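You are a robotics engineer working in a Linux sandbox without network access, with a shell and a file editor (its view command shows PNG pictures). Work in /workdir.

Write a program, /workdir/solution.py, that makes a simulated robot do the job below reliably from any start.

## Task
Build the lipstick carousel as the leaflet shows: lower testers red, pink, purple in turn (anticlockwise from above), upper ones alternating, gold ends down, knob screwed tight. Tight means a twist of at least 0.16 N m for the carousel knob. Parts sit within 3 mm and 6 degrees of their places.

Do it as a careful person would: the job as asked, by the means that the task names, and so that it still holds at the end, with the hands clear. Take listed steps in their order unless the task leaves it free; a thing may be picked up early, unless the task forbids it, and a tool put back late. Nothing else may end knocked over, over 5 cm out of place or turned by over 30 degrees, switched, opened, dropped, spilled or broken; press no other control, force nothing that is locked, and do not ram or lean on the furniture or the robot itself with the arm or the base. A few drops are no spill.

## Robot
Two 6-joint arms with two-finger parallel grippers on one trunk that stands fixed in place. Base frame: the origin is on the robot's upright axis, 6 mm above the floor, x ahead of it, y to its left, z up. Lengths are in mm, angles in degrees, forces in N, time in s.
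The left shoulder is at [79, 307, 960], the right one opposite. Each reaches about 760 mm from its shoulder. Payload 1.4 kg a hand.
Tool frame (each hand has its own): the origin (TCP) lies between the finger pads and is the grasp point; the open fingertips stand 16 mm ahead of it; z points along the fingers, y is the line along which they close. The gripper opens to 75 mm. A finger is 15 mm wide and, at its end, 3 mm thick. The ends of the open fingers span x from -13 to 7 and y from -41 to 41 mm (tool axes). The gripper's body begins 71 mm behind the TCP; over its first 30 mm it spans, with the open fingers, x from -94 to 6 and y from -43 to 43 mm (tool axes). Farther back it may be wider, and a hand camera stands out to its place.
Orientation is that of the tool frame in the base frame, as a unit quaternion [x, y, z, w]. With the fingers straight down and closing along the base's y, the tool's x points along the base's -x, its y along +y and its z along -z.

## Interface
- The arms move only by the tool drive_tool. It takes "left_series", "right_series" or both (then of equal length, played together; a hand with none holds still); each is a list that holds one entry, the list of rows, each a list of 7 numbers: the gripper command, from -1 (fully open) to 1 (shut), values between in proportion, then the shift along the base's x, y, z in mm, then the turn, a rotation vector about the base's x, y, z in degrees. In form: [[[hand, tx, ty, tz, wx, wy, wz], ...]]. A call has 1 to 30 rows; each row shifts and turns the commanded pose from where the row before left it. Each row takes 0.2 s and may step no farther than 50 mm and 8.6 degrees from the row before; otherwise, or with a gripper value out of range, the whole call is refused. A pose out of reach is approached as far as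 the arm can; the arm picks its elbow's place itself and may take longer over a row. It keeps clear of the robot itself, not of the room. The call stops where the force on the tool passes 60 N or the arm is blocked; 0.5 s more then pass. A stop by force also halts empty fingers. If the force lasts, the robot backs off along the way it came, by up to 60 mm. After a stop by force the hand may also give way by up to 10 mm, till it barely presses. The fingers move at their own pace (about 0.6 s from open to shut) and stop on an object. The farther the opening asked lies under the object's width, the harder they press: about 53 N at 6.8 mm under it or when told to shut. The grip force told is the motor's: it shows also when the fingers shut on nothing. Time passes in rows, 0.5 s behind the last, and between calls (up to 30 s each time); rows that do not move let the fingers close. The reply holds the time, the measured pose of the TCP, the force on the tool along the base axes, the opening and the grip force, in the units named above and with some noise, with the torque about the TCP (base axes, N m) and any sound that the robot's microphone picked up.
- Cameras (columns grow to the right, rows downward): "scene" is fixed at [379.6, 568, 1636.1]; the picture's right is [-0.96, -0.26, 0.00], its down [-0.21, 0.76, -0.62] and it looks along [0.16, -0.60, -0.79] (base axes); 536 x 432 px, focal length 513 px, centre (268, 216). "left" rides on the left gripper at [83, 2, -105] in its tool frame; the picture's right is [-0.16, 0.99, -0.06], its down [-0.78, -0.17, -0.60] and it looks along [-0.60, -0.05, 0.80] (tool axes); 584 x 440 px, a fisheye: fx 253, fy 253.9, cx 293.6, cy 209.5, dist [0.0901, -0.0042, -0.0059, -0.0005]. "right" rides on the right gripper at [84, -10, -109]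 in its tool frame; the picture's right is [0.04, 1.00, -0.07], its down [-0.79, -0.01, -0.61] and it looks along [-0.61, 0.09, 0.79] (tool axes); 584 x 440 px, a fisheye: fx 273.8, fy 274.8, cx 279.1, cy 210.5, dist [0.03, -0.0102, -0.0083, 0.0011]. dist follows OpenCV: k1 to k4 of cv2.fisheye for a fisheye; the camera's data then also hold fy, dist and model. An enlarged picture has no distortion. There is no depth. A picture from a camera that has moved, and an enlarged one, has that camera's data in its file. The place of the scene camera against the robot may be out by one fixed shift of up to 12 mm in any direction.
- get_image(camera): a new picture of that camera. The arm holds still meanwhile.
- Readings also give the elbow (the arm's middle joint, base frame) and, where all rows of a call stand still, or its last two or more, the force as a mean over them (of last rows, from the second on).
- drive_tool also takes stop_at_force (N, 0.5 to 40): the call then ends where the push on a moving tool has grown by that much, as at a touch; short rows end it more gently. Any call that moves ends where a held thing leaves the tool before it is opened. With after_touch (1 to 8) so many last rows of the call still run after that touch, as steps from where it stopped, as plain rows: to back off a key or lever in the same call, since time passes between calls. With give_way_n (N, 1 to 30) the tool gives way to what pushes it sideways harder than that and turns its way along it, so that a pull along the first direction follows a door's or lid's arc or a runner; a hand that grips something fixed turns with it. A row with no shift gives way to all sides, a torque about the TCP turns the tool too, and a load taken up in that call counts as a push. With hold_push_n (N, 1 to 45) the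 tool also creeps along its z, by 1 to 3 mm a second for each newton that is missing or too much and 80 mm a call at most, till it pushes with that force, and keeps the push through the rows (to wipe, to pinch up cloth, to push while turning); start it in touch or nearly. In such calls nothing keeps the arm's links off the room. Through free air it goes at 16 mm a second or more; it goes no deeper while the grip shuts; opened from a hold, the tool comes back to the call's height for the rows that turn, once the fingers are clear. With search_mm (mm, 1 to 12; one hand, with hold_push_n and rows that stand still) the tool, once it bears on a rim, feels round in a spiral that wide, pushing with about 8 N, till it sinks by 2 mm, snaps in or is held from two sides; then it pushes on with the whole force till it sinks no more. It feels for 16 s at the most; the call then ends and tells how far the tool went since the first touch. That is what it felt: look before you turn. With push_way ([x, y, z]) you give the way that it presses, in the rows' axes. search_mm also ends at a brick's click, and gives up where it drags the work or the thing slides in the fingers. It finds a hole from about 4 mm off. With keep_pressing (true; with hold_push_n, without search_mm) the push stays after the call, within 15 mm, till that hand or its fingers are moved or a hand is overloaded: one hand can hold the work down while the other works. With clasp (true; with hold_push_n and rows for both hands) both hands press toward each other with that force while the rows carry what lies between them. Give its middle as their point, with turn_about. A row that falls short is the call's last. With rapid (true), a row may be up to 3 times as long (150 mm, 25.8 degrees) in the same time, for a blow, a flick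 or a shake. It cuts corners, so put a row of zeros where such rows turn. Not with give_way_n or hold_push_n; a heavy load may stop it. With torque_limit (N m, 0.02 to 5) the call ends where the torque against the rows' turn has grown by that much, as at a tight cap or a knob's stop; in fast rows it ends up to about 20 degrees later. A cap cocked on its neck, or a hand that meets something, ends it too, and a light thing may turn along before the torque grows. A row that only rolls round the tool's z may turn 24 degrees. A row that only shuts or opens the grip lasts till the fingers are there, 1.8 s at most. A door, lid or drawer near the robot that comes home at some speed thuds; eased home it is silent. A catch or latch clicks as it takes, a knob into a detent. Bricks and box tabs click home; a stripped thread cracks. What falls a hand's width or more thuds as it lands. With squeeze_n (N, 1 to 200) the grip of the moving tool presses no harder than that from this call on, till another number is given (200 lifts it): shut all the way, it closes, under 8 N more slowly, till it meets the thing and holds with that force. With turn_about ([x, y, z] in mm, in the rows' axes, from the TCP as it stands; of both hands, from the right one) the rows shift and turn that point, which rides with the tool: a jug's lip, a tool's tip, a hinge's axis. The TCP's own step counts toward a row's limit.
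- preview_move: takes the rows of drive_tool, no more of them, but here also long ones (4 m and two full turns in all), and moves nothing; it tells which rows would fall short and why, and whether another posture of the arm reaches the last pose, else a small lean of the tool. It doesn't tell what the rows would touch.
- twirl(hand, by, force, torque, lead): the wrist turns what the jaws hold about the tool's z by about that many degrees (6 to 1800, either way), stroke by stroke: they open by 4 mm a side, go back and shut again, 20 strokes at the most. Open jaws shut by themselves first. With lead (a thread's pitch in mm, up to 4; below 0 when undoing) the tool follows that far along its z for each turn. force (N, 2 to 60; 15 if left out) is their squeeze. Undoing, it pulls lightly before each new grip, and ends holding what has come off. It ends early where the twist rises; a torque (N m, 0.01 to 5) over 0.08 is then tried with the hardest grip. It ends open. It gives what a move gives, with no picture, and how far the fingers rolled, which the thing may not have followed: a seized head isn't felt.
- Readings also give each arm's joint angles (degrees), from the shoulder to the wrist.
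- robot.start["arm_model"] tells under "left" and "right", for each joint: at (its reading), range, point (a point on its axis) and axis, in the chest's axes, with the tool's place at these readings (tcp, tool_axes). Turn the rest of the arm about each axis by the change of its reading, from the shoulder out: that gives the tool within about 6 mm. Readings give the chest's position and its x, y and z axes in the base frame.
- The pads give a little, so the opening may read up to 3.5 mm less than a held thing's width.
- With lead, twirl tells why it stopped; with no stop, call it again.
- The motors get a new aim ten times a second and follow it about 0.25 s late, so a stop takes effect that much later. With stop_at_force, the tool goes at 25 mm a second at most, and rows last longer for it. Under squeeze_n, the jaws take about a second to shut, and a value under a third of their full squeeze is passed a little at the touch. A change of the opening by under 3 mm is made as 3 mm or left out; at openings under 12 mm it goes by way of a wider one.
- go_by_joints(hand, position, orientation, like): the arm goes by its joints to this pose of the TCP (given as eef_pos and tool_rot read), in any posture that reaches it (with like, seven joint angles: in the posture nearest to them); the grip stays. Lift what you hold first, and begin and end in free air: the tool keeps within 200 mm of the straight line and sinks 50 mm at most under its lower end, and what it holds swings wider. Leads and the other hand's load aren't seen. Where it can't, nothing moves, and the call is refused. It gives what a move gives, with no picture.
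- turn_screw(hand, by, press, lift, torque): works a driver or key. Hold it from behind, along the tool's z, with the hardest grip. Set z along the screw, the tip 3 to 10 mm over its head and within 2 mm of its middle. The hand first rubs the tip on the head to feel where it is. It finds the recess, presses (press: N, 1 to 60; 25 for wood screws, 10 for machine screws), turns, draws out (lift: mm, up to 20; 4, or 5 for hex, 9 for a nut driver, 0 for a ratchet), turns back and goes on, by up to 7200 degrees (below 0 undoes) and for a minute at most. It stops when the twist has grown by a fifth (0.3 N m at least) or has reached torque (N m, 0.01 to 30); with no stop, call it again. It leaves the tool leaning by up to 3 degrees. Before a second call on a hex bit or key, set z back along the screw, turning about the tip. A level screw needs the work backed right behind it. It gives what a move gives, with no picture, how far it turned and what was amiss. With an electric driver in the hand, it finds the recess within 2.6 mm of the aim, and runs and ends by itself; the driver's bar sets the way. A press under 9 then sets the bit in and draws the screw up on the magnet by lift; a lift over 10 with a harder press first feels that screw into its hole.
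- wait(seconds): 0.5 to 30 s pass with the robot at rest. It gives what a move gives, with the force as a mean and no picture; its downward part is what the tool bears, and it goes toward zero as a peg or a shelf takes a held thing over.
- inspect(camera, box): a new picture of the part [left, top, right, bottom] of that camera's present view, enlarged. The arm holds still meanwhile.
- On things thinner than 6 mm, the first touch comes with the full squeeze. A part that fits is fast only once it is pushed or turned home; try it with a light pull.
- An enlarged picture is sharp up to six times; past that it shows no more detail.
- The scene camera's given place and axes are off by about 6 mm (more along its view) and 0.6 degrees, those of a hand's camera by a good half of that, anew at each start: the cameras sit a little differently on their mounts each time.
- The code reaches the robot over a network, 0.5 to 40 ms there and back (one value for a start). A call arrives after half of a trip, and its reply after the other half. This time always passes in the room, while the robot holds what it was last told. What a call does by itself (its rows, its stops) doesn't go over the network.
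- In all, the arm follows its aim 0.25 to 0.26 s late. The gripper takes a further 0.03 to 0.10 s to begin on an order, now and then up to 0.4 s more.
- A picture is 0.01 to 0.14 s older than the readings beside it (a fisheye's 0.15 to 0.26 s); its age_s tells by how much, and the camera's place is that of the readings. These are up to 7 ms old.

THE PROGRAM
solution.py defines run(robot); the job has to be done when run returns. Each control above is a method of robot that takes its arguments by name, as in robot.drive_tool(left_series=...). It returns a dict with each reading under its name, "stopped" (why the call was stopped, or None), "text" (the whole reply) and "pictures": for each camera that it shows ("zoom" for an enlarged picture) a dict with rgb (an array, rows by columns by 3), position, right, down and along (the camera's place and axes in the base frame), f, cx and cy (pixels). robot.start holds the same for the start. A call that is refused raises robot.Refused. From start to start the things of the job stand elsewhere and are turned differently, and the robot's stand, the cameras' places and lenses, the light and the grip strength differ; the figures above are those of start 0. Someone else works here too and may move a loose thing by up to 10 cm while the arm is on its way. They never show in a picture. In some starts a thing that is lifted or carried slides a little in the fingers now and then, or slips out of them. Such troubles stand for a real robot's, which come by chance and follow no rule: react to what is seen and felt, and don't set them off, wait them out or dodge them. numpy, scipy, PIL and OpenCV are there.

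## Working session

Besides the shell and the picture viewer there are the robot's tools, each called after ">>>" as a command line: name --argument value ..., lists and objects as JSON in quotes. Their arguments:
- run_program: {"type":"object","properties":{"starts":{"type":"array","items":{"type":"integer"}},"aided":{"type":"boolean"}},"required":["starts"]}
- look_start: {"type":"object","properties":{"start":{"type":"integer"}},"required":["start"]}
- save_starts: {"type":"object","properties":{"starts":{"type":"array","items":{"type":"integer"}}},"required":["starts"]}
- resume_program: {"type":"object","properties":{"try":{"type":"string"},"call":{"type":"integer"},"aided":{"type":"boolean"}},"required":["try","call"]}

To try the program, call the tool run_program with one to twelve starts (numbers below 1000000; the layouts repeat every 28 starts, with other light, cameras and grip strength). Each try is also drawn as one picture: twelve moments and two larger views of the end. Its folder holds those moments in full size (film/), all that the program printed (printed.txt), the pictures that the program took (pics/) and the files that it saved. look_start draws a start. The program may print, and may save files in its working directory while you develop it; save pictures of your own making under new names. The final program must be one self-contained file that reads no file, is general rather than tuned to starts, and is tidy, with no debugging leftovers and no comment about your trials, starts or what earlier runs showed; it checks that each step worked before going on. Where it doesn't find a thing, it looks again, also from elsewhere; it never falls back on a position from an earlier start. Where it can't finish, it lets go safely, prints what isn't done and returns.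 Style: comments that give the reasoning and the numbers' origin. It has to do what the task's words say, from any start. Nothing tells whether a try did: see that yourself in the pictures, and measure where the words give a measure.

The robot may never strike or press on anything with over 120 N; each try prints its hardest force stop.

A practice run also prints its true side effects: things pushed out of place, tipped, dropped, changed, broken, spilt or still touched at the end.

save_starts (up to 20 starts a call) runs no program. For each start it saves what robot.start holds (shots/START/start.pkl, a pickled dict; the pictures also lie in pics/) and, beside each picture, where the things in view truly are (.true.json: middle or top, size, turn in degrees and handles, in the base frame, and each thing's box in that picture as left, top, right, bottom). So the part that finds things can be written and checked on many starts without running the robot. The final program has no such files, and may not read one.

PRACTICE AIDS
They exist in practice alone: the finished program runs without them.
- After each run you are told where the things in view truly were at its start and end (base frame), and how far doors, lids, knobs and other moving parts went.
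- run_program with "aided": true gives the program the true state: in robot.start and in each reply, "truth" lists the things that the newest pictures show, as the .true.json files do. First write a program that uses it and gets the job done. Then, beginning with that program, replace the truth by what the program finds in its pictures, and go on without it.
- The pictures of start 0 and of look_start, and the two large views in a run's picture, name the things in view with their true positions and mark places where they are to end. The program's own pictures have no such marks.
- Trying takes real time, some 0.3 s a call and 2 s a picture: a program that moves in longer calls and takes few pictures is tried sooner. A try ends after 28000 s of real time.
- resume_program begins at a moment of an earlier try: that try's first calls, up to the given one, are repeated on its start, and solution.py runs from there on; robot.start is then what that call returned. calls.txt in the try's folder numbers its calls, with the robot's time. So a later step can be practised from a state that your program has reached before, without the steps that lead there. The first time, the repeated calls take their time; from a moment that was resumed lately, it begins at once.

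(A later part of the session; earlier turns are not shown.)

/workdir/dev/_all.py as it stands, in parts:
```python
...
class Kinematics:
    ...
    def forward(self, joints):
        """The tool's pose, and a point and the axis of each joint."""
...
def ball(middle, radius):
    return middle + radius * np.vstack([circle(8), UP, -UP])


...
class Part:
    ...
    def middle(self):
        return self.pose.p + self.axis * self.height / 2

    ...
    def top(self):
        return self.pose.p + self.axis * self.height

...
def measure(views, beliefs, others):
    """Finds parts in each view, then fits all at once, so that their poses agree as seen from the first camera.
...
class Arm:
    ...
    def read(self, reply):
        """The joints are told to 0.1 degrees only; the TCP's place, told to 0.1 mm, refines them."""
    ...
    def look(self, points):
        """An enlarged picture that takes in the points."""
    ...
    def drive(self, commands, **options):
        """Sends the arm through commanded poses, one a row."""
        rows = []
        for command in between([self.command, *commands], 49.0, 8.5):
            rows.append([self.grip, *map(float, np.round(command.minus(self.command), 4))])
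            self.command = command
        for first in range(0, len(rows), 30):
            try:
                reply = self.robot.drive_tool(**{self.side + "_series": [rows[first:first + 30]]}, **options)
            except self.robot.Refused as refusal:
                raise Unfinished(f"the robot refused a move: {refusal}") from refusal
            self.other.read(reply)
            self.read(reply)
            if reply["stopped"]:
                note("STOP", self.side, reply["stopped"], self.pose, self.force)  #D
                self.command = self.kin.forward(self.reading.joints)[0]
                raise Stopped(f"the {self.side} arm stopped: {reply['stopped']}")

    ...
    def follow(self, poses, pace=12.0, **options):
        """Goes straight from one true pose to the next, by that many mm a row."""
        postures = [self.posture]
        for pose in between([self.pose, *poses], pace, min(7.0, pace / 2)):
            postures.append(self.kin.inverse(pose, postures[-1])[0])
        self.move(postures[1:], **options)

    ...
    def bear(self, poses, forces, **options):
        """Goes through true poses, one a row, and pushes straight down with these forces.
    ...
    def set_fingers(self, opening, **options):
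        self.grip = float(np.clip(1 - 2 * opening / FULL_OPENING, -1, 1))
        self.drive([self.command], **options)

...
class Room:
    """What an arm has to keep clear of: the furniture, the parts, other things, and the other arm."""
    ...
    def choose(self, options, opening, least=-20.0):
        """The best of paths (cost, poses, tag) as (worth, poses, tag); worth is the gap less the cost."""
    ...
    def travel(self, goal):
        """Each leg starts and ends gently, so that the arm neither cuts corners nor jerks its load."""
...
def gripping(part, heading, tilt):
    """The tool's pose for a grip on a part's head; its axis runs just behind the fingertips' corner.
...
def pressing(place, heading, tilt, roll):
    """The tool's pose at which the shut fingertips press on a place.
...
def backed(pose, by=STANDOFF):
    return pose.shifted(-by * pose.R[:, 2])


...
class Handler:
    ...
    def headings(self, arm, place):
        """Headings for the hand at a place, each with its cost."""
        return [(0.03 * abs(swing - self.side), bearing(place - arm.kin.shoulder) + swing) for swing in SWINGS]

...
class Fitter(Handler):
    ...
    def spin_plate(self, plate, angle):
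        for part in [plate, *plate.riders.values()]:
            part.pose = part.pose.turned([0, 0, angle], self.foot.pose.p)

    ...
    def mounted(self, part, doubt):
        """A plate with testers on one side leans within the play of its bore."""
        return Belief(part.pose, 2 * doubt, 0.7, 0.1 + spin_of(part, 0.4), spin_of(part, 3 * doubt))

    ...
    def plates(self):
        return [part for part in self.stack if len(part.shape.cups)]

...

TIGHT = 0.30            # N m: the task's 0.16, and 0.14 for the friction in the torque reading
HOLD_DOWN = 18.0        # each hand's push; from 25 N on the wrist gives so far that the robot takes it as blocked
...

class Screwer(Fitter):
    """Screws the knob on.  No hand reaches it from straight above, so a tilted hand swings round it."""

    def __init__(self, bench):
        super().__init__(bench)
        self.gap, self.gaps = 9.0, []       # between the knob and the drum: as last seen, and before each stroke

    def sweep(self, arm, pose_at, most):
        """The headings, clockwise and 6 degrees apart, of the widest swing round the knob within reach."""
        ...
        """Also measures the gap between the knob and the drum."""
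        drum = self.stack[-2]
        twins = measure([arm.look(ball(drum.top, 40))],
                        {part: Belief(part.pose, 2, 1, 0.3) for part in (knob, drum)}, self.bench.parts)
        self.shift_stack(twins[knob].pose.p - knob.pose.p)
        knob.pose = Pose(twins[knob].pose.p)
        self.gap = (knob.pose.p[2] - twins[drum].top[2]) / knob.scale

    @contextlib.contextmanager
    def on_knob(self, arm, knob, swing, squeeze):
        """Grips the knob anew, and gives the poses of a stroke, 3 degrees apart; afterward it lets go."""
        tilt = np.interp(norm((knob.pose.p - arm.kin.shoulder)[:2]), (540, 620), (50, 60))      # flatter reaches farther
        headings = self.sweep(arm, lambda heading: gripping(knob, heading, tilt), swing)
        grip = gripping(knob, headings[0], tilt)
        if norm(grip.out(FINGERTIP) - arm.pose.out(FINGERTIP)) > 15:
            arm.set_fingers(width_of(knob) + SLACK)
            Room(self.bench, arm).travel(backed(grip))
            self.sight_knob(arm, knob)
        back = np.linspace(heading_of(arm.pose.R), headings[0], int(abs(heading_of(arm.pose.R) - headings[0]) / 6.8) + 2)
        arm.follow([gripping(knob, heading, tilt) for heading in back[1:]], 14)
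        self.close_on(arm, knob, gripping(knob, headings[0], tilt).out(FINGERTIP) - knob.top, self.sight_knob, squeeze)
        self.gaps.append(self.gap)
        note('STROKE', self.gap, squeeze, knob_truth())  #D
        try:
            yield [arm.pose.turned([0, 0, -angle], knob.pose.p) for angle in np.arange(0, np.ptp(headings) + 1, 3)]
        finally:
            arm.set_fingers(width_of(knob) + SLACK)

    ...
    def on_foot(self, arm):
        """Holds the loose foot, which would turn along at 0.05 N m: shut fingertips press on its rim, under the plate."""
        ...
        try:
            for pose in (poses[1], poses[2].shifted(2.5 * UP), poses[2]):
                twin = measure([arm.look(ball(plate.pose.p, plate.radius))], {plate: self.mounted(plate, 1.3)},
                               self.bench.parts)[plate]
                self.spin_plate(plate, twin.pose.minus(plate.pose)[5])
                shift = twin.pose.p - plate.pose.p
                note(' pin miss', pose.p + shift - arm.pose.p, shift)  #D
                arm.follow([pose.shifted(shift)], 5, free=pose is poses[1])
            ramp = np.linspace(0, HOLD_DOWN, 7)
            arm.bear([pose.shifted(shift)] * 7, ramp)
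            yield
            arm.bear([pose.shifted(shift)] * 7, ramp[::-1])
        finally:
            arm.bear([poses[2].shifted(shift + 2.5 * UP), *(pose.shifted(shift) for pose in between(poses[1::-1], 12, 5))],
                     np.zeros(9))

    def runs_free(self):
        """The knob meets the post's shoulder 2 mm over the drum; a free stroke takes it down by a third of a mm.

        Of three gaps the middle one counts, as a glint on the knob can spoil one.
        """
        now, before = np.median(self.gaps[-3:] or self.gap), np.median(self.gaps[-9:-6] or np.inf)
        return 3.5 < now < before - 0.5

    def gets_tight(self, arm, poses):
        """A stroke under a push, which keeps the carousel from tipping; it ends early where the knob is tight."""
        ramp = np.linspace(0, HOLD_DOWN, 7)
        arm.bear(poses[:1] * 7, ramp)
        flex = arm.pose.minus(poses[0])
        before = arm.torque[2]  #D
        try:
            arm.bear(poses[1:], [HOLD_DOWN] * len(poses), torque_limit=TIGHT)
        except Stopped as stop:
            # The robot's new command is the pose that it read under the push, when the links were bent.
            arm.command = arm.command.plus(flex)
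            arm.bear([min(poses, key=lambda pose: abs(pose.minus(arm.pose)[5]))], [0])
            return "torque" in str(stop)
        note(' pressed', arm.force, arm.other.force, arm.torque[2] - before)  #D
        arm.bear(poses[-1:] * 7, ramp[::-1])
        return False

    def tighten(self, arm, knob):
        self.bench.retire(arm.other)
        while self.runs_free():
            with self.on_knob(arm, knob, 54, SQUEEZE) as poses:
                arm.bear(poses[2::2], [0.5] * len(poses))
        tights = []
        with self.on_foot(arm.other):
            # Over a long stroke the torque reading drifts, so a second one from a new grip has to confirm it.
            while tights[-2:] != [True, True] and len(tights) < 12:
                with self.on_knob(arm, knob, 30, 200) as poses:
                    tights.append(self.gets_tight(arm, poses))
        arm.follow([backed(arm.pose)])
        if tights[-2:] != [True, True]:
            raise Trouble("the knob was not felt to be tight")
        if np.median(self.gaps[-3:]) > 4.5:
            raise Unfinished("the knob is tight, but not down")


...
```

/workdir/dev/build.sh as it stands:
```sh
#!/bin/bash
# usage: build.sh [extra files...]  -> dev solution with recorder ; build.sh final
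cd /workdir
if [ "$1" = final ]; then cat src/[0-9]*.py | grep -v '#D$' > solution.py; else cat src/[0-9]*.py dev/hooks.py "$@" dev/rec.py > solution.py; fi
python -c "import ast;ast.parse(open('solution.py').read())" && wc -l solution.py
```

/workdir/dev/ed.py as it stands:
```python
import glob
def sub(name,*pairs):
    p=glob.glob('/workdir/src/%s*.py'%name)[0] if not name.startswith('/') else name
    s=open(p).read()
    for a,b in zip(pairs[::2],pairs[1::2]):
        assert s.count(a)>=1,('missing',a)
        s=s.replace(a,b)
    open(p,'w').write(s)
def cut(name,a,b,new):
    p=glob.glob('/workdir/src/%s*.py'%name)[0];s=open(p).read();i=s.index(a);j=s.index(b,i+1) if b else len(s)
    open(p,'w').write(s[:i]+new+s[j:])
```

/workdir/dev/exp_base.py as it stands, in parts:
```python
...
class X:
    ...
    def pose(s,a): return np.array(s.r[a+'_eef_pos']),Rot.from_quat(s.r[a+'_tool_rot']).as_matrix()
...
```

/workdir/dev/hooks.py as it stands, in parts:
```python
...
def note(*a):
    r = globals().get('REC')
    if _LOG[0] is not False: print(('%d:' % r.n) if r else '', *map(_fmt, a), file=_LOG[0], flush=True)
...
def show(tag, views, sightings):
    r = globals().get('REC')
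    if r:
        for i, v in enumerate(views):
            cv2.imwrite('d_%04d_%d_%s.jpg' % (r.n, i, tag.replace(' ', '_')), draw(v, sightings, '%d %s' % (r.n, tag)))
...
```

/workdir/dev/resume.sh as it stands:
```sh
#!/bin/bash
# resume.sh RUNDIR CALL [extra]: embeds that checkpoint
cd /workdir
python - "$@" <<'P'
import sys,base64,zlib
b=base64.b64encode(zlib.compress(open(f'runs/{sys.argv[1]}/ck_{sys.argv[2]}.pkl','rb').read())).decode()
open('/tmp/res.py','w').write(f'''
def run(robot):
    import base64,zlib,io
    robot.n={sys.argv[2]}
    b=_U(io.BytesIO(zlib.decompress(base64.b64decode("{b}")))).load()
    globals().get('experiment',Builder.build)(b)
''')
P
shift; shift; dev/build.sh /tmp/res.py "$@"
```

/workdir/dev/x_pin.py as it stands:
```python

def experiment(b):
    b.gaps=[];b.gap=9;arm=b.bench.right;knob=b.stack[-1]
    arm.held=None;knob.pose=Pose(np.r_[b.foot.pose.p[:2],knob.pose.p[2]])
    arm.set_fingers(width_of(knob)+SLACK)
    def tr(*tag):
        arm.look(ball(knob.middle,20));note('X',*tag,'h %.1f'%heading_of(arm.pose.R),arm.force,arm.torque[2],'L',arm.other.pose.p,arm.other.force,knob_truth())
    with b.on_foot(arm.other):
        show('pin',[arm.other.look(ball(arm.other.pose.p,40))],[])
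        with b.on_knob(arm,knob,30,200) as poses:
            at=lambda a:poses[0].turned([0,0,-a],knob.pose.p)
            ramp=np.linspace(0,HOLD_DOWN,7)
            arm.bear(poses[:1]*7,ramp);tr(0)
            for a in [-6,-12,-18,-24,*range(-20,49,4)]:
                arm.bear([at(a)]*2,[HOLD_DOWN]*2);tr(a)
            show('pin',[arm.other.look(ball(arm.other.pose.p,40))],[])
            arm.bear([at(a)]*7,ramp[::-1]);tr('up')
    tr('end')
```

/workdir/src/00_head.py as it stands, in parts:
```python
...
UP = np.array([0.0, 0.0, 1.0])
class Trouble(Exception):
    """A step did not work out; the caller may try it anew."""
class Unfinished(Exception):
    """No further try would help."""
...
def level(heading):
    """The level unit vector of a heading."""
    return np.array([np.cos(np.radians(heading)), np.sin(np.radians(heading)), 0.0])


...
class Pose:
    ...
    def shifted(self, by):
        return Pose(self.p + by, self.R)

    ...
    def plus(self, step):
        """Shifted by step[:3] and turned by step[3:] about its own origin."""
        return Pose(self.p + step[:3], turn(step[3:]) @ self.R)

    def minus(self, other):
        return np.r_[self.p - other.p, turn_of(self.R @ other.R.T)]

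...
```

View /workdir/dev/a.png

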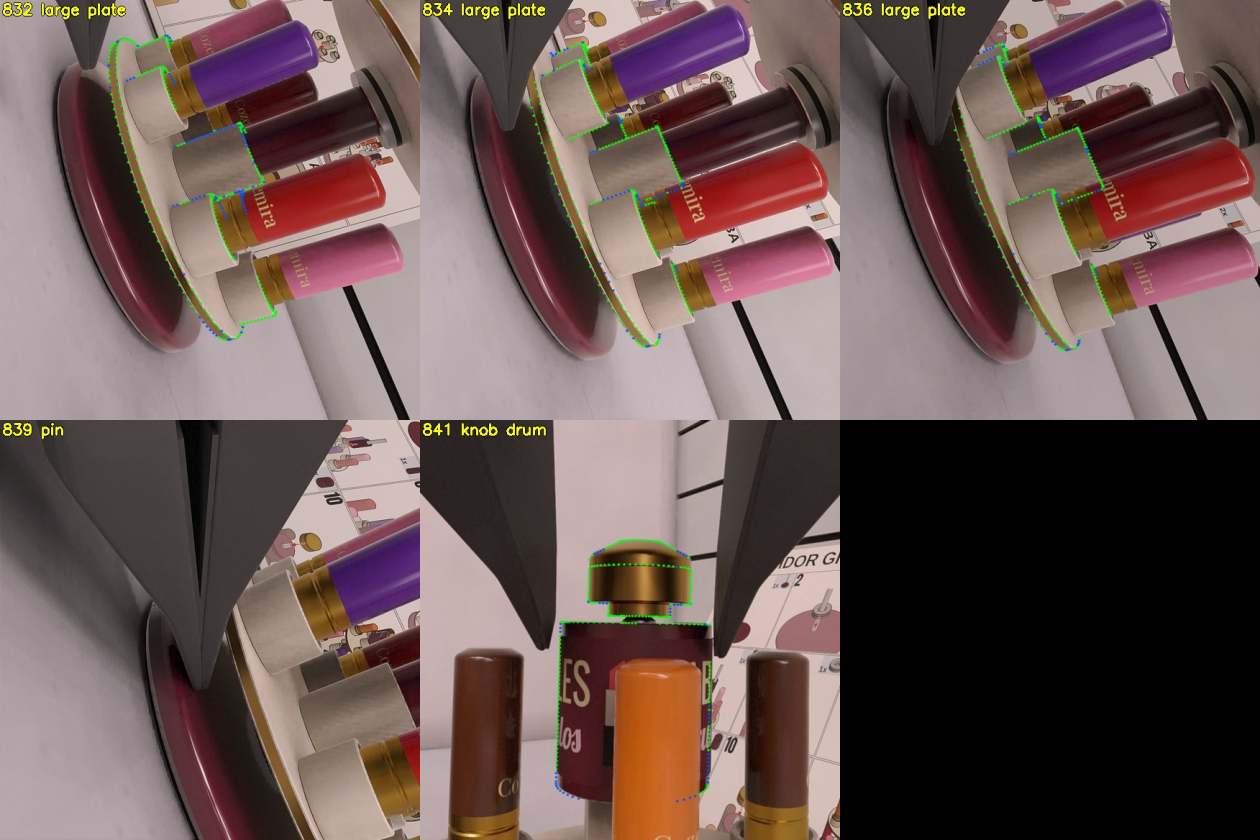

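```bash
cd /workdir && python - <<'E'
import sys;sys.path.insert(0,'/workdir/dev')
from ed import *
sub('/workdir/dev/x_pin.py',"knob.pose.p[2]])","b.stack[-2].top[2]+2])","    def tr(*tag):","    arm.follow([arm.pose.shifted(15*UP)]);arm.follow([gripping(knob,60,56)])\n    def tr(*tag):")
E
dev/resume.sh 028_start111 828 dev/x_pin.py
```

```text
2635 solution.py
```

>>> resume_program --try "028_start111" --call 828 --aided true

```text
start 111: the program ran to its end; ended at 1130 s after 71 calls; force stops 0; side effects: lc knob is still touched; picture: runs/030_start111/film.png
truly, at the start (base frame, mm): carousel foot middle [555.0, -19.0, 832.0], turned -91.0 degrees; thrust ring middle [676.0, -6.0, 735.0], turned -76.0 degrees; thrust ring middle [654.0, 320.0, 735.0], turned -110.0 degrees; large carousel plate middle [643.0, 217.0, 748.0], turned -75.0 degrees; spacer tube middle [461.0, 275.0, 754.0], turned -120.0 degrees; small carousel plate middle [450.0, 196.0, 748.0], turned -105.0 degrees; sign drum middle [633.0, -133.0, 752.0], turned -134.0 degrees; red lipstick tester middle [456.0, -227.0, 767.0], turned -151.0 degrees; pink lipstick tester middle [505.0, -196.0, 767.0], turned 151.0 degrees; purple lipstick tester middle [477.0, -112.0, 767.0], turned 79.0 degrees; red lipstick tester middle [519.0, -120.0, 767.0], turned 142.0 degrees; pink lipstick tester middle [470.0, -150.0, 767.0], turned 3.0 degrees; purple lipstick tester middle [491.0, -273.0, 767.0], turned 82.0 degrees; orange lipstick tester middle [512.0, -158.0, 767.0], turned -107.0 degrees; brown lipstick tester middle [463.0, -189.0, 767.0], turned -51.0 degrees; orange lipstick tester middle [449.0, -265.0, 767.0], turned -47.0 degrees
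truly, at the end (base frame, mm): carousel foot middle [568.0, -21.0, 832.0], turned 163.0 degrees; large carousel plate middle [569.0, -21.0, 773.0], turned -105.0 degrees; spacer tube middle [569.0, -21.0, 813.0], turned -69.0 degrees; small carousel plate middle [568.0, -21.0, 861.0], turned -1.0 degrees; sign drum middle [569.0, -21.0, 899.0], turned 127.0 degrees; red lipstick tester middle [522.0, -33.0, 792.0], turned -157.0 degrees; pink lipstick tester middle [555.0, -67.0, 792.0], turned -156.0 degrees; purple lipstick tester middle [602.0, -56.0, 792.0], turned -166.0 degrees; pink lipstick tester middle [582.0, 25.0, 792.0], turned -72.0 degrees; purple lipstick tester middle [535.0, 14.0, 792.0], turned 73.0 degrees; orange lipstick tester middle [596.0, 6.0, 880.0], turned 162.0 degrees; brown lipstick tester middle [596.0, -50.0, 880.0], turned 81.0 degrees; orange lipstick tester middle [540.0, -48.0, 880.0], turned 23.0 degrees; brown lipstick tester middle [541.0, 7.0, 880.0], turned 64.0 degrees; carousel knob middle [568.0, -21.0, 932.0], turned -93.0 degrees; lipstick holder middle [481.0, -193.0, 740.0], turned -101.0 degrees
real 271 cpu 3 MB 150
```

```bash
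cd /workdir && grep -E " X |STOP|HEARD|STROKE" runs/030_start111/log.txt | sed -E 's/\.00([] )]|$)/\1/g; s/([ [(-])0\./\1./g; s/(\.[0-9])0/\1/g'| cut -c1-170
```

```text
846: STROKE 1.76 200 ((569 -11 832) -173 0 rel 105)
848: X 0 h 59.7 [-.4 -.6 18.6] -.03 L [496.94 1.17 739.37] [2.3 -.7 15.8] ((569 -11 832) -173 0 rel 105)
850: X -6 h 64.6 [-1.4 -.5 17.6] -.09 L [496.89 1.21 739.28] [1.6 -1.4 15.8] ((569 -11 832) -173 0 rel 110)
852: X -12 h 71.0 [-2.2 -.3 17.4] -.02 L [496.91 1.18 739.29] [1 -.8 17.4] ((569 -11 832) -173 0 rel 116)
854: X -18 h 77.0 [-1.7 -.1 17.4] -.08 L [496.89 1.21 739.24] [.2 -1.9 16.6] ((569 -11 832) -173 0 rel 122)
856: X -24 h 83.1 [-.2 .1 17.4] -.02 L [496.89 1.21 739.24] [.2 -1.8 17] ((569 -11 832) -173 0 rel 128)
858: X -20 h 80.0 [.1 .5 18.3] .07 L [496.89 1.21 739.24] [.5 -1 17.2] ((569 -11 832) -173 0 rel 125)
860: X -16 h 76.3 [-1.6 -1.2 18.2] .04 L [496.89 1.21 739.24] [1.5 -.9 17.4] ((569 -11 832) -173 0 rel 121)
862: X -12 h 72.4 [.8 -1.6 18.2] .1 L [496.89 1.21 739.24] [.1 -.4 16.3] ((569 -11 832) -173 0 rel 117)
864: X -8 h 68.7 [-.2 -1.8 18.5] .12 L [496.89 1.21 739.24] [.7 .6 17.4] ((569 -11 832) -173 0 rel 113)
866: X -4 h 64.9 [0 -.4 18.2] .14 L [496.89 1.21 739.24] [.9 -.7 17.5] ((569 -11 832) -173 0 rel 110)
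868: X 0 h 60.7 [.9 -1.5 18.8] .12 L [496.89 1.21 739.24] [.9 -1.5 17] ((569 -11 832) -173 0 rel 105)
870: X 4 h 57.6 [.6 -1 19] .25 L [497.2 2.08 739.15] [.5 0 17.1] ((569 -12 832) -175 0 rel 104)
872: X 8 h 53.3 [.4 -2.3 18.6] .28 L [497.81 4.21 739.31] [.6 .5 17.8] ((569 -13 832) -179 0 rel 104)
874: X 12 h 49.4 [.5 -1.5 19] .32 L [498.01 4.74 739.24] [.8 1 18.1] ((569 -14 832) 178 0 rel 105)
876: X 16 h 45.5 [-1.3 -2.2 19.8] .25 L [498.01 4.74 739.24] [1.3 .1 18] ((569 -14 832) 178 0 rel 105)
878: X 20 h 41.0 [-1.2 -2.1 17.9] .19 L [497.99 4.77 739.23] [.8 -.3 18.1] ((569 -14 832) 178 0 rel 105)
880: X 24 h 37.0 [.7 -1.1 19.9] .16 L [497.99 4.77 739.23] [.8 .7 18.1] ((569 -14 832) 178 0 rel 105)
882: X 28 h 33.5 [.5 -1.1 18] .33 L [497.95 4.81 739.14] [-1.1 -.6 18.5] ((569 -15 832) 178 0 rel 104)
884: X 32 h 29.5 [-.5 -1.8 18.4] .27 L [498.12 5.13 739.3] [1.2 .2 17.9] ((569 -16 832) 174 0 rel 105)
886: X 36 h 25.1 [1 -1.4 18.5] .3 L [498.15 5.58 739.11] [.6 .7 17.7] ((569 -18 832) 171 0 rel 104)
888: X 40 h 20.9 [-.6 -2.2 17.9] .3 L [498.43 6.18 739.32] [.4 .8 17.3] ((569 -19 832) 168 0 rel 105)
890: X 44 h 17.0 [0 -1.2 19] .3 L [498.68 6.73 739.24] [-.4 .2 18.4] ((569 -20 832) 166 0 rel 104)
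892: X 48 h 12.5 [-.7 -3.1 18.4] .33 L [499.38 8.11 739.15] [-.2 1.4 18.6] ((568 -21 832) 163 0 rel 104)
895: X up h 11.5 [-1.6 -3.1 1.3] .22 L [499.37 8.21 739.32] [-.6 2 18.4] ((568 -21 832) 163 0 rel 104)
899: X end h 11.9 [-.1 -.9 .3] .02 L [447.6 6.86 775.1] [.3 -.3 -.2] ((568 -21 832) 163 0 rel 104)
```

```bash
cd /workdir && python - <<'E'
s=open('dev/x_pin.py').read();s=s[:s.index("    with b.on_foot")]
s+='''    global TIGHT,HOLD_DOWN
    with b.on_foot(arm.other):
        for TIGHT,HOLD_DOWN,k in ((0.25,18,1),(0.3,18,1),(0.35,18,1),(0.3,10,1),(0.3,22,1),(0.4,18,2),(0.3,18,1),(0.25,18,1)):
            with b.on_knob(arm,knob,30,200) as poses:
                r=b.gets_tight(arm,poses[:11:k]);tr(TIGHT,HOLD_DOWN,k,r)
        show('pin',[arm.other.look(ball(arm.other.pose.p,40))],[])
    tr('end')
'''
open('dev/x_pin2.py','w').write(s)
E
dev/resume.sh 028_start111 828 dev/x_pin2.py
```

```text
2631 solution.py
```

>>> resume_program --try "028_start111" --call 828 --aided true

```text
start 111: the program ran to its end; ended at 1205 s after 100 calls; force stops 0; side effects: none; picture: runs/031_start111/film.png
truly, at the start (base frame, mm): carousel foot middle [555.0, -19.0, 832.0], turned -91.0 degrees; thrust ring middle [676.0, -6.0, 735.0], turned -76.0 degrees; thrust ring middle [654.0, 320.0, 735.0], turned -110.0 degrees; large carousel plate middle [643.0, 217.0, 748.0], turned -75.0 degrees; spacer tube middle [461.0, 275.0, 754.0], turned -120.0 degrees; small carousel plate middle [450.0, 196.0, 748.0], turned -105.0 degrees; sign drum middle [633.0, -133.0, 752.0], turned -134.0 degrees; red lipstick tester middle [456.0, -227.0, 767.0], turned -151.0 degrees; pink lipstick tester middle [505.0, -196.0, 767.0], turned 151.0 degrees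; purple lipstick tester middle [477.0, -112.0, 767.0], turned 79.0 degrees; red lipstick tester middle [519.0, -120.0, 767.0], turned 142.0 degrees; pink lipstick tester middle [470.0, -150.0, 767.0], turned 3.0 degrees; purple lipstick tester middle [491.0, -273.0, 767.0], turned 82.0 degrees; orange lipstick tester middle [512.0, -158.0, 767.0], turned -107.0 degrees; brown lipstick tester middle [463.0, -189.0, 767.0], turned -51.0 degrees; orange lipstick tester middle [449.0, -265.0, 767.0], turned -47.0 degrees
truly, at the end (base frame, mm): carousel foot middle [696.0, -91.0, 832.0], turned -13.0 degrees; large carousel plate middle [696.0, -91.0, 773.0], turned 88.0 degrees; spacer tube middle [696.0, -92.0, 813.0], turned 126.0 degrees; small carousel plate middle [697.0, -91.0, 861.0], turned -165.0 degrees; sign drum middle [697.0, -91.0, 899.0], turned -68.0 degrees; red lipstick tester middle [701.0, -65.0, 768.0], turned 118.0 degrees; pink lipstick tester middle [698.0, -43.0, 792.0], turned 32.0 degrees; purple lipstick tester middle [655.0, -66.0, 792.0], turned 32.0 degrees; red lipstick tester middle [654.0, -114.0, 792.0], turned 145.0 degrees; pink lipstick tester middle [695.0, -140.0, 792.0], turned 122.0 degrees; purple lipstick tester middle [701.0, -118.0, 777.0], turned -86.0 degrees; orange lipstick tester middle [677.0, -125.0, 880.0], turned 1.0 degrees; brown lipstick tester middle [663.0, -72.0, 880.0], turned -87.0 degrees; orange lipstick tester middle [717.0, -58.0, 880.0], turned -131.0 degrees; brown lipstick tester middle [594.0, -249.0, 740.0], turned -38.0 degrees; carousel knob middle [696.0, -91.0, 932.0], turned 92.0 degrees
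real 708 cpu 10 MB 150
```

```bash
cd /workdir && grep -E " X |STOP|HEARD|pressed|Error|Lost|Trouble" runs/031_start111/log.txt | sed -E 's/\.00([] )]|$)/\1/g; s/([ [(-])0\./\1./g; s/(\.[0-9])0/\1/g;s/; the commanded pose is now the measured one//'| cut -c1-170
```

```text
847: STOP right stopped in row 3 (right hand): the torque grew by the amount asked <[562.6 -21.2 941. ] h54.8 t56.7> [-.6 .5 -.6]
849: X .25 18 1 True h 54.3 [-4.1 -2.4 -.8] .06 L [498.02 3.45 749.08] [-.5 -.1 1] ((569 -12 832) -179 0 rel 105)
857:  pressed [-.6 -.7 16.8] [-2.2 .7 1] .24
859: X .3 18 1 False h 29.5 [-2 -1.4 .2] .12 L [497.22 4.82 746.52] [-.7 .8 .6] ((570 -15 832) 152 0 rel 104)
867:  pressed [-.6 -2.4 17.1] [-1 .2 1.5] .27
869: X .35 18 1 False h 28.7 [-2.6 -2.6 .1] .03 L [497 4.65 746.21] [-.3 1.2 1.1] ((569 -18 832) 122 0 rel 105)
879:  pressed [-.3 -.5 8.9] [-1.1 .6 1.1] .2
881: X .3 10 1 False h 27.8 [-.4 -.5 -3] .03 L [496.71 4.88 745.55] [-1.4 1.2 1.5] ((568 -21 832) 93 0 rel 104)
887:  pressed [.9 -1.3 19.9] [-.8 1.7 1.5] .08
889: X .3 22 1 False h 28.6 [-1.9 -1.6 .5] .04 L [496.43 4.37 745.45] [-1.3 .4 .8] ((566 -25 832) 64 0 rel 105)
897:  pressed [1.2 -.3 17.1] [-1.4 1.2 1.1] .13
899: X .4 18 2 False h 28.0 [.8 -.8 -1.7] .07 L [496.31 4.48 745.29] [-1.2 1.6 1.7] ((565 -28 832) 35 0 rel 104)
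913:  pressed [-.6 -.1 16.9] [-1.1 1.2 1.7] .11
915: X .3 18 1 False h 27.9 [-1.4 .1 0] .06 L [496.59 4.97 745.32] [-1 .4 .3] ((564 -30 832) 5 0 rel 104)
921:  pressed [-.4 -.4 16.5] [-2.4 .9 1.5] .17
923: X .25 18 1 False h 28.4 [-.8 -.6 -1.4] .03 L [496.59 4.99 745.31] [-2.1 1.2 1] ((563 -32 832) -25 0 rel 105)
927: HEARD : thud
928: X end h 27.3 [-.4 -.4 -.2] 0 L [558.07 -75.59 910.35] [1.1 -.4 -.5] ((696 -91 832) -13 0 rel 105)
```

```bash
cd /workdir && python - <<'E'
import sys;sys.path.insert(0,'/workdir/dev')
from ed import *
sub('40','''            self.other.read(reply)
            self.read(reply)
            if reply["stopped"]:
                note("STOP", self.side, reply["stopped"], self.pose, self.force)  #D
                self.command = self.kin.forward(self.reading.joints)[0]
''','''            other, resting_at = self.other, self.other.reading.joints
            other.read(reply)
            self.read(reply)
            if reply["stopped"]:        # both hands are now commanded to where they were read at the stop
                note("STOP", self.side, reply["stopped"], self.pose, self.force)  #D
                self.command, other.command = self.kin.forward(self.reading.joints)[0], other.kin.forward(resting_at)[0]
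''')
cut('85','''            ramp = np.linspace(0, HOLD_DOWN, 7)
            arm.bear([pose.shifted(shift)] * 7, ramp)''','''        finally:
            arm.bear([poses[2]''','            yield\n')
cut('85','    def gets_tight','    def tighten','''    def gets_tight(self, arm, poses):
        """A stroke while both hands push down; it ends early where the knob is tight."""
        ramp, rim = np.linspace(0, HOLD_DOWN, 7), arm.other.pose
        arm.other.bear([rim] * 7, ramp)
        arm.bear(poses[:1] * 7, ramp)
        flex = arm.pose.minus(poses[0])
        before = arm.torque[2]  #D
        try:
            arm.bear(poses[1:], [HOLD_DOWN] * len(poses), torque_limit=TIGHT)
            note(' pressed', arm.force, arm.other.force, arm.torque[2] - before)  #D
            tight = False
        except Stopped as stop:
            # The stop has ended both pushes; it took the pose as read under the push, when the links were bent.
            arm.command, ramp, tight = arm.command.plus(flex), [0], "torque" in str(stop)
        arm.bear([min(poses, key=lambda pose: abs(pose.minus(arm.pose)[5]))] * len(ramp), ramp[::-1])
        arm.other.bear([rim] * len(ramp), ramp[::-1])
        return tight

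''')
sub('/workdir/dev/x_pin2.py','(0.3,10,1),(0.3,22,1)','(0.3,14,1),(0.3,20,1)')
E
dev/resume.sh 028_start111 828 dev/x_pin2.py
```

```text
2630 solution.py
```

>>> resume_program --try "028_start111" --call 828 --aided true

```text
start 111: the program ran to its end; ended at 1221 s after 108 calls; force stops 0; side effects: the hand isn't clear of lc knob; picture: runs/032_start111/film.png
truly, at the start (base frame, mm): carousel foot middle [555.0, -19.0, 832.0], turned -91.0 degrees; thrust ring middle [676.0, -6.0, 735.0], turned -76.0 degrees; thrust ring middle [654.0, 320.0, 735.0], turned -110.0 degrees; large carousel plate middle [643.0, 217.0, 748.0], turned -75.0 degrees; spacer tube middle [461.0, 275.0, 754.0], turned -120.0 degrees; small carousel plate middle [450.0, 196.0, 748.0], turned -105.0 degrees; sign drum middle [633.0, -133.0, 752.0], turned -134.0 degrees; red lipstick tester middle [456.0, -227.0, 767.0], turned -151.0 degrees; pink lipstick tester middle [505.0, -196.0, 767.0], turned 151.0 degrees; purple lipstick tester middle [477.0, -112.0, 767.0], turned 79.0 degrees; red lipstick tester middle [519.0, -120.0, 767.0], turned 142.0 degrees; pink lipstick tester middle [470.0, -150.0, 767.0], turned 3.0 degrees; purple lipstick tester middle [491.0, -273.0, 767.0], turned 82.0 degrees; orange lipstick tester middle [512.0, -158.0, 767.0], turned -107.0 degrees; brown lipstick tester middle [463.0, -189.0, 767.0], turned -51.0 degrees; orange lipstick tester middle [449.0, -265.0, 767.0], turned -47.0 degrees
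truly, at the end (base frame, mm): carousel foot middle [565.0, -26.0, 832.0], turned -1.0 degrees; large carousel plate middle [564.0, -26.0, 773.0], turned 91.0 degrees; spacer tube middle [564.0, -26.0, 813.0], turned 127.0 degrees; small carousel plate middle [565.0, -26.0, 861.0], turned -164.0 degrees; sign drum middle [565.0, -26.0, 899.0], turned -37.0 degrees; red lipstick tester middle [606.0, -1.0, 792.0], turned 39.0 degrees; pink lipstick tester middle [564.0, 22.0, 792.0], turned 41.0 degrees; purple lipstick tester middle [523.0, -2.0, 792.0], turned 31.0 degrees; red lipstick tester middle [523.0, -50.0, 792.0], turned 147.0 degrees; pink lipstick tester middle [565.0, -74.0, 792.0], turned 125.0 degrees; purple lipstick tester middle [606.0, -49.0, 792.0], turned -91.0 degrees; orange lipstick tester middle [546.0, -60.0, 880.0], turned -1.0 degrees; brown lipstick tester middle [531.0, -6.0, 880.0], turned -83.0 degrees; orange lipstick tester middle [584.0, 8.0, 880.0], turned -140.0 degrees; brown lipstick tester middle [599.0, -45.0, 880.0], turned -100.0 degrees; carousel knob middle [565.0, -26.0, 932.0], turned 104.0 degrees
real 731 cpu 9 MB 150
```

```bash
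cd /workdir && grep -E " X |STOP|HEARD|pressed|Error|Lost|Trouble" runs/032_start111/log.txt | sed -E 's/\.00([] )]|$)/\1/g; s/([ [(-])0\./\1./g; s/(\.[0-9])0/\1/g;s/; the commanded pose is now the measured one//'| cut -c1-170
```

```text
847: STOP right stopped in row 3 (right hand): the torque grew by the amount asked <[562.7 -22.1 940.9] h54.4 t56.5> [.1 0 -.3]
850: X .25 18 1 True h 53.9 [-1.7 -.9 .4] 0 L [502.64 -.4 751.92] [-.1 1.2 -.2] ((570 -12 832) -179 0 rel 105)
859: STOP right stopped in row 3 (right hand): the torque grew by the amount asked <[565.2 -23.4 942.3] h53.5 t55.5> [-.3 .3 -.4]
862: X .3 18 1 True h 53.3 [-.5 -1 .2] .08 L [500.04 3.56 747.47] [-1.5 .8 1.7] ((572 -15 832) 175 0 rel 104)
871:  pressed [.1 .2 16.7] [1.8 -1.9 16.5] .15
874: X .35 18 1 False h 29.0 [-1.1 -1.8 .3] .06 L [496.71 7.56 740.58] [-.5 -.7 -1.3] ((570 -15 832) 146 0 rel 104)
883:  pressed [.4 .8 12.6] [1.6 -1.7 13.3] .15
886: X .3 14 1 False h 29.3 [-.9 -.7 .4] .03 L [496.85 8.27 740.03] [-.4 -.2 -.8] ((569 -16 832) 116 0 rel 104)
893:  pressed [1.4 -1 18.5] [2.4 -1.8 18.3] .11
896: X .3 20 1 False h 29.3 [.4 -.2 -2.9] .01 L [497.22 9.16 740.03] [-2.1 1.1 -.9] ((569 -19 832) 86 0 rel 105)
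905:  pressed [1 -.3 15.8] [2.9 -3.2 16] .12
908: X .4 18 2 False h 29.0 [-.8 -1.1 .7] 0 L [497.65 9.6 740.18] [.5 -.2 -.3] ((568 -21 832) 58 0 rel 104)
915:  pressed [.6 -.4 16.2] [1.3 -2.6 16.9] .09
918: X .3 18 1 False h 29.2 [.4 .4 .6] -.02 L [497.25 10.23 739.93] [0 .1 -.9] ((567 -24 832) 29 0 rel 104)
929:  pressed [.2 -.2 16.3] [6.9 -3.1 14.3] .11
932: X .25 18 1 False h 28.4 [-.9 -1 .5] .02 L [497.5 11.17 740.03] [-1 0 -1.4] ((565 -26 832) -1 0 rel 105)
936: X end h 28.4 [-.4 -.1 0] .02 L [446.07 10.37 773.02] [.6 .4 -.8] ((565 -26 832) -1 0 rel 105)
```

```bash
cd /workdir && python - <<'E'
import sys;sys.path.insert(0,'/workdir/dev')
from ed import *
cut('85','TIGHT = 0.30','class Screwer','''# The stop on torque, in N m: the task's 0.16, and 0.07 for the friction in the reading.  As it takes
# effect some 5 degrees late, the twist goes on to about 0.3, where the pads or the held foot slip.
TIGHT = 0.23
HOLD_DOWN = 18.0        # each hand's push; from 25 N on the wrist gives so far that the robot takes it as blocked
RIM = (61.0, 10.3)      # radius and height of the strip of the foot that fingertips reach under the plate


''')
cut('85','''    @contextlib.contextmanager
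    def on_foot''','    def runs_free','''    def steer_by_plate(self, arm, pose, free=True):
        """Sights the large plate, and goes to a pose that is given from its middle; upward first."""
        plate = self.plates()[0]
        view = arm.look(ball(plate.pose.p, plate.radius))
        twin = measure([view], {plate: self.mounted(plate, 1.3)}, self.bench.parts)[plate]
        self.spin_plate(plate, twin.pose.minus(plate.pose)[5])
        goal = pose.shifted(twin.pose.p)
        note(' pin miss', goal.p - arm.pose.p)  #D
        arm.follow([arm.pose.shifted(max(goal.p[2] - arm.pose.p[2], 0) * UP), goal], 5, free=free)

    @contextlib.contextmanager
    def at_rim(self, arm):
        """Brings the shut fingertips before the foot's rim, and gives their pose on it, from the plate's middle."""
        plate, options = self.plates()[0], []
        for (cost, heading), tilt, roll in itertools.product(self.headings(arm, plate.pose.p), (64, 60), (-90, 90)):
            pose = pressing(self.foot.pose.p + plate.scale * (RIM[1] * UP - RIM[0] * level(heading)), heading, tilt, roll)
            options.append((cost - 0.2 * tilt, [backed(pose), pose], None))
        poses = Room(self.bench, arm, [self.foot, plate]).choose(options, 0)[1]
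        if not poses:
            raise Trouble("the foot cannot be held")
        rim = poses[1].shifted(-plate.pose.p)
        arm.set_fingers(0, squeeze_n=200)
        Room(self.bench, arm).travel(poses[0])
        try:
            self.steer_by_plate(arm, backed(rim, 14))
            yield rim
        finally:
            arm.follow([backed(arm.pose)], 6, free=False)

''')
cut('85','    def gets_tight','        arm.bear(poses[:1] * 7, ramp)','''    def gets_tight(self, arm, poses, rim):
        """A stroke that ends early where the knob is tight.

        The loose foot would turn along at 0.05 N m, so the hand pushes down, and the other presses on the foot's rim.
        """
        self.steer_by_plate(arm.other, rim.shifted(2.5 * UP))
        self.steer_by_plate(arm.other, rim.shifted(-UP), free=False)
        ramp, rim = np.linspace(0, HOLD_DOWN, 7), arm.other.pose
        arm.other.bear([rim] * 7, ramp)
''')
cut('85','        with self.on_foot','        if np.median(self.gaps[-3:]) > 4.5','''        with self.at_rim(arm.other) as rim:
            # Over a long stroke the torque reading drifts, so a short one from a new grip has to confirm it.
            while tights[-2:] != [True, True] and len(tights) < 12:
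                with self.on_knob(arm, knob, 30, 200) as poses:
                    tights.append(self.gets_tight(arm, poses[:8] if any(tights[-1:]) else poses, rim))
        arm.follow([backed(arm.pose)])
        if tights[-2:] != [True, True]:
            raise Unfinished("the knob was not felt to be tight")
''')
s=open('dev/x_pin.py').read();s=s[:s.index("    with b.on_foot")]
s+='''    global TIGHT
    with b.at_rim(arm.other) as rim:
        for TIGHT,k in ((0.23,8),(0.23,8),(0.23,8),(0.23,8),(0.8,30),(0.8,8),(0.3,8),(0.23,8)):
            with b.on_knob(arm,knob,30,200) as poses:
                r=b.gets_tight(arm,poses[:k],rim);tr(TIGHT,k,r)
    tr('end')
'''
open('dev/x_pin2.py','w').write(s)
E
dev/resume.sh 028_start111 828 dev/x_pin2.py
```

```text
2636 solution.py
```

>>> resume_program --try "028_start111" --call 828 --aided true

```text
start 111: the program ran to its end; ended at 1155 s after 71 calls; force stops 0; side effects: the hand isn't clear of lc knob; picture: runs/033_start111/film.png
truly, at the start (base frame, mm): carousel foot middle [555.0, -19.0, 832.0], turned -91.0 degrees; thrust ring middle [676.0, -6.0, 735.0], turned -76.0 degrees; thrust ring middle [654.0, 320.0, 735.0], turned -110.0 degrees; large carousel plate middle [643.0, 217.0, 748.0], turned -75.0 degrees; spacer tube middle [461.0, 275.0, 754.0], turned -120.0 degrees; small carousel plate middle [450.0, 196.0, 748.0], turned -105.0 degrees; sign drum middle [633.0, -133.0, 752.0], turned -134.0 degrees; red lipstick tester middle [456.0, -227.0, 767.0], turned -151.0 degrees; pink lipstick tester middle [505.0, -196.0, 767.0], turned 151.0 degrees; purple lipstick tester middle [477.0, -112.0, 767.0], turned 79.0 degrees; red lipstick tester middle [519.0, -120.0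, 767.0], turned 142.0 degrees; pink lipstick tester middle [470.0, -150.0, 767.0], turned 3.0 degrees; purple lipstick tester middle [491.0, -273.0, 767.0], turned 82.0 degrees; orange lipstick tester middle [512.0, -158.0, 767.0], turned -107.0 degrees; brown lipstick tester middle [463.0, -189.0, 767.0], turned -51.0 degrees; orange lipstick tester middle [449.0, -265.0, 767.0], turned -47.0 degrees
truly, at the end (base frame, mm): carousel foot middle [571.0, -27.0, 832.0], turned 155.0 degrees; large carousel plate middle [571.0, -27.0, 773.0], turned -113.0 degrees; spacer tube middle [571.0, -27.0, 813.0], turned -77.0 degrees; small carousel plate middle [571.0, -27.0, 861.0], turned -8.0 degrees; sign drum middle [571.0, -27.0, 899.0], turned 121.0 degrees; red lipstick tester middle [524.0, -33.0, 792.0], turned -165.0 degrees; pink lipstick tester middle [552.0, -72.0, 792.0], turned -163.0 degrees; purple lipstick tester middle [600.0, -66.0, 792.0], turned -173.0 degrees; red lipstick tester middle [619.0, -22.0, 792.0], turned -57.0 degrees; purple lipstick tester middle [542.0, 11.0, 792.0], turned 66.0 degrees; orange lipstick tester middle [602.0, -4.0, 880.0], turned 155.0 degrees; brown lipstick tester middle [594.0, -59.0, 880.0], turned 73.0 degrees; orange lipstick tester middle [539.0, -50.0, 880.0], turned 16.0 degrees; brown lipstick tester middle [548.0, 5.0, 880.0], turned 56.0 degrees; carousel knob middle [571.0, -27.0, 932.0], turned -100.0 degrees; lipstick holder middle [481.0, -193.0, 740.0], turned -101.0 degrees
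<run_path>.Lost: the drum is not seen where it should be
real 332 cpu 10 MB 150
```

```bash
cd /workdir && grep -E " X |STOP|HEARD|pressed|Error|Lost|Trouble|pin miss" runs/033_start111/log.txt | sed -E 's/\.00([] )]|$)/\1/g; s/([ [(-])0\./\1./g; s/(\.[0-9])0/\1/g;s/ \(right hand.*//; s/ h .* L / L /'| cut -c1-170
```

```text
835:  pin miss [27.54 -.35 -13.84]
842:  pin miss [12.95 -2.27 -2.07]
844:  pin miss [-.42 -.31 -3.4]
848: STOP right stopped in row 3
851: X .23 8 True L [502.88 .86 750.25] [.2 1.1 .5] ((569 -13 832) -179 0 rel 105)
864:  pin miss [-.47 -3.47 2.04]
866:  pin miss [-.01 -2.18 -1.61]
870:  pressed [-.5 -3.2 18.9] [-.2 1.9 18.5] .09
873: X .23 8 False L [506.13 -1.04 753.53] [.8 -.8 -.8] ((570 -24 832) 161 0 rel 104)
882:  pin miss [-3.78 -13.52 -.81]
884:  pin miss [-.09 -.56 -4.04]
888: STOP right stopped in row 5
891: X .23 8 True L [503.32 -12.97 750.83] [-.5 .1 .2] ((571 -27 832) 155 0 rel 105)
    raise Lost(part)
<run_path>.Lost: the drum is not seen where it should be
```

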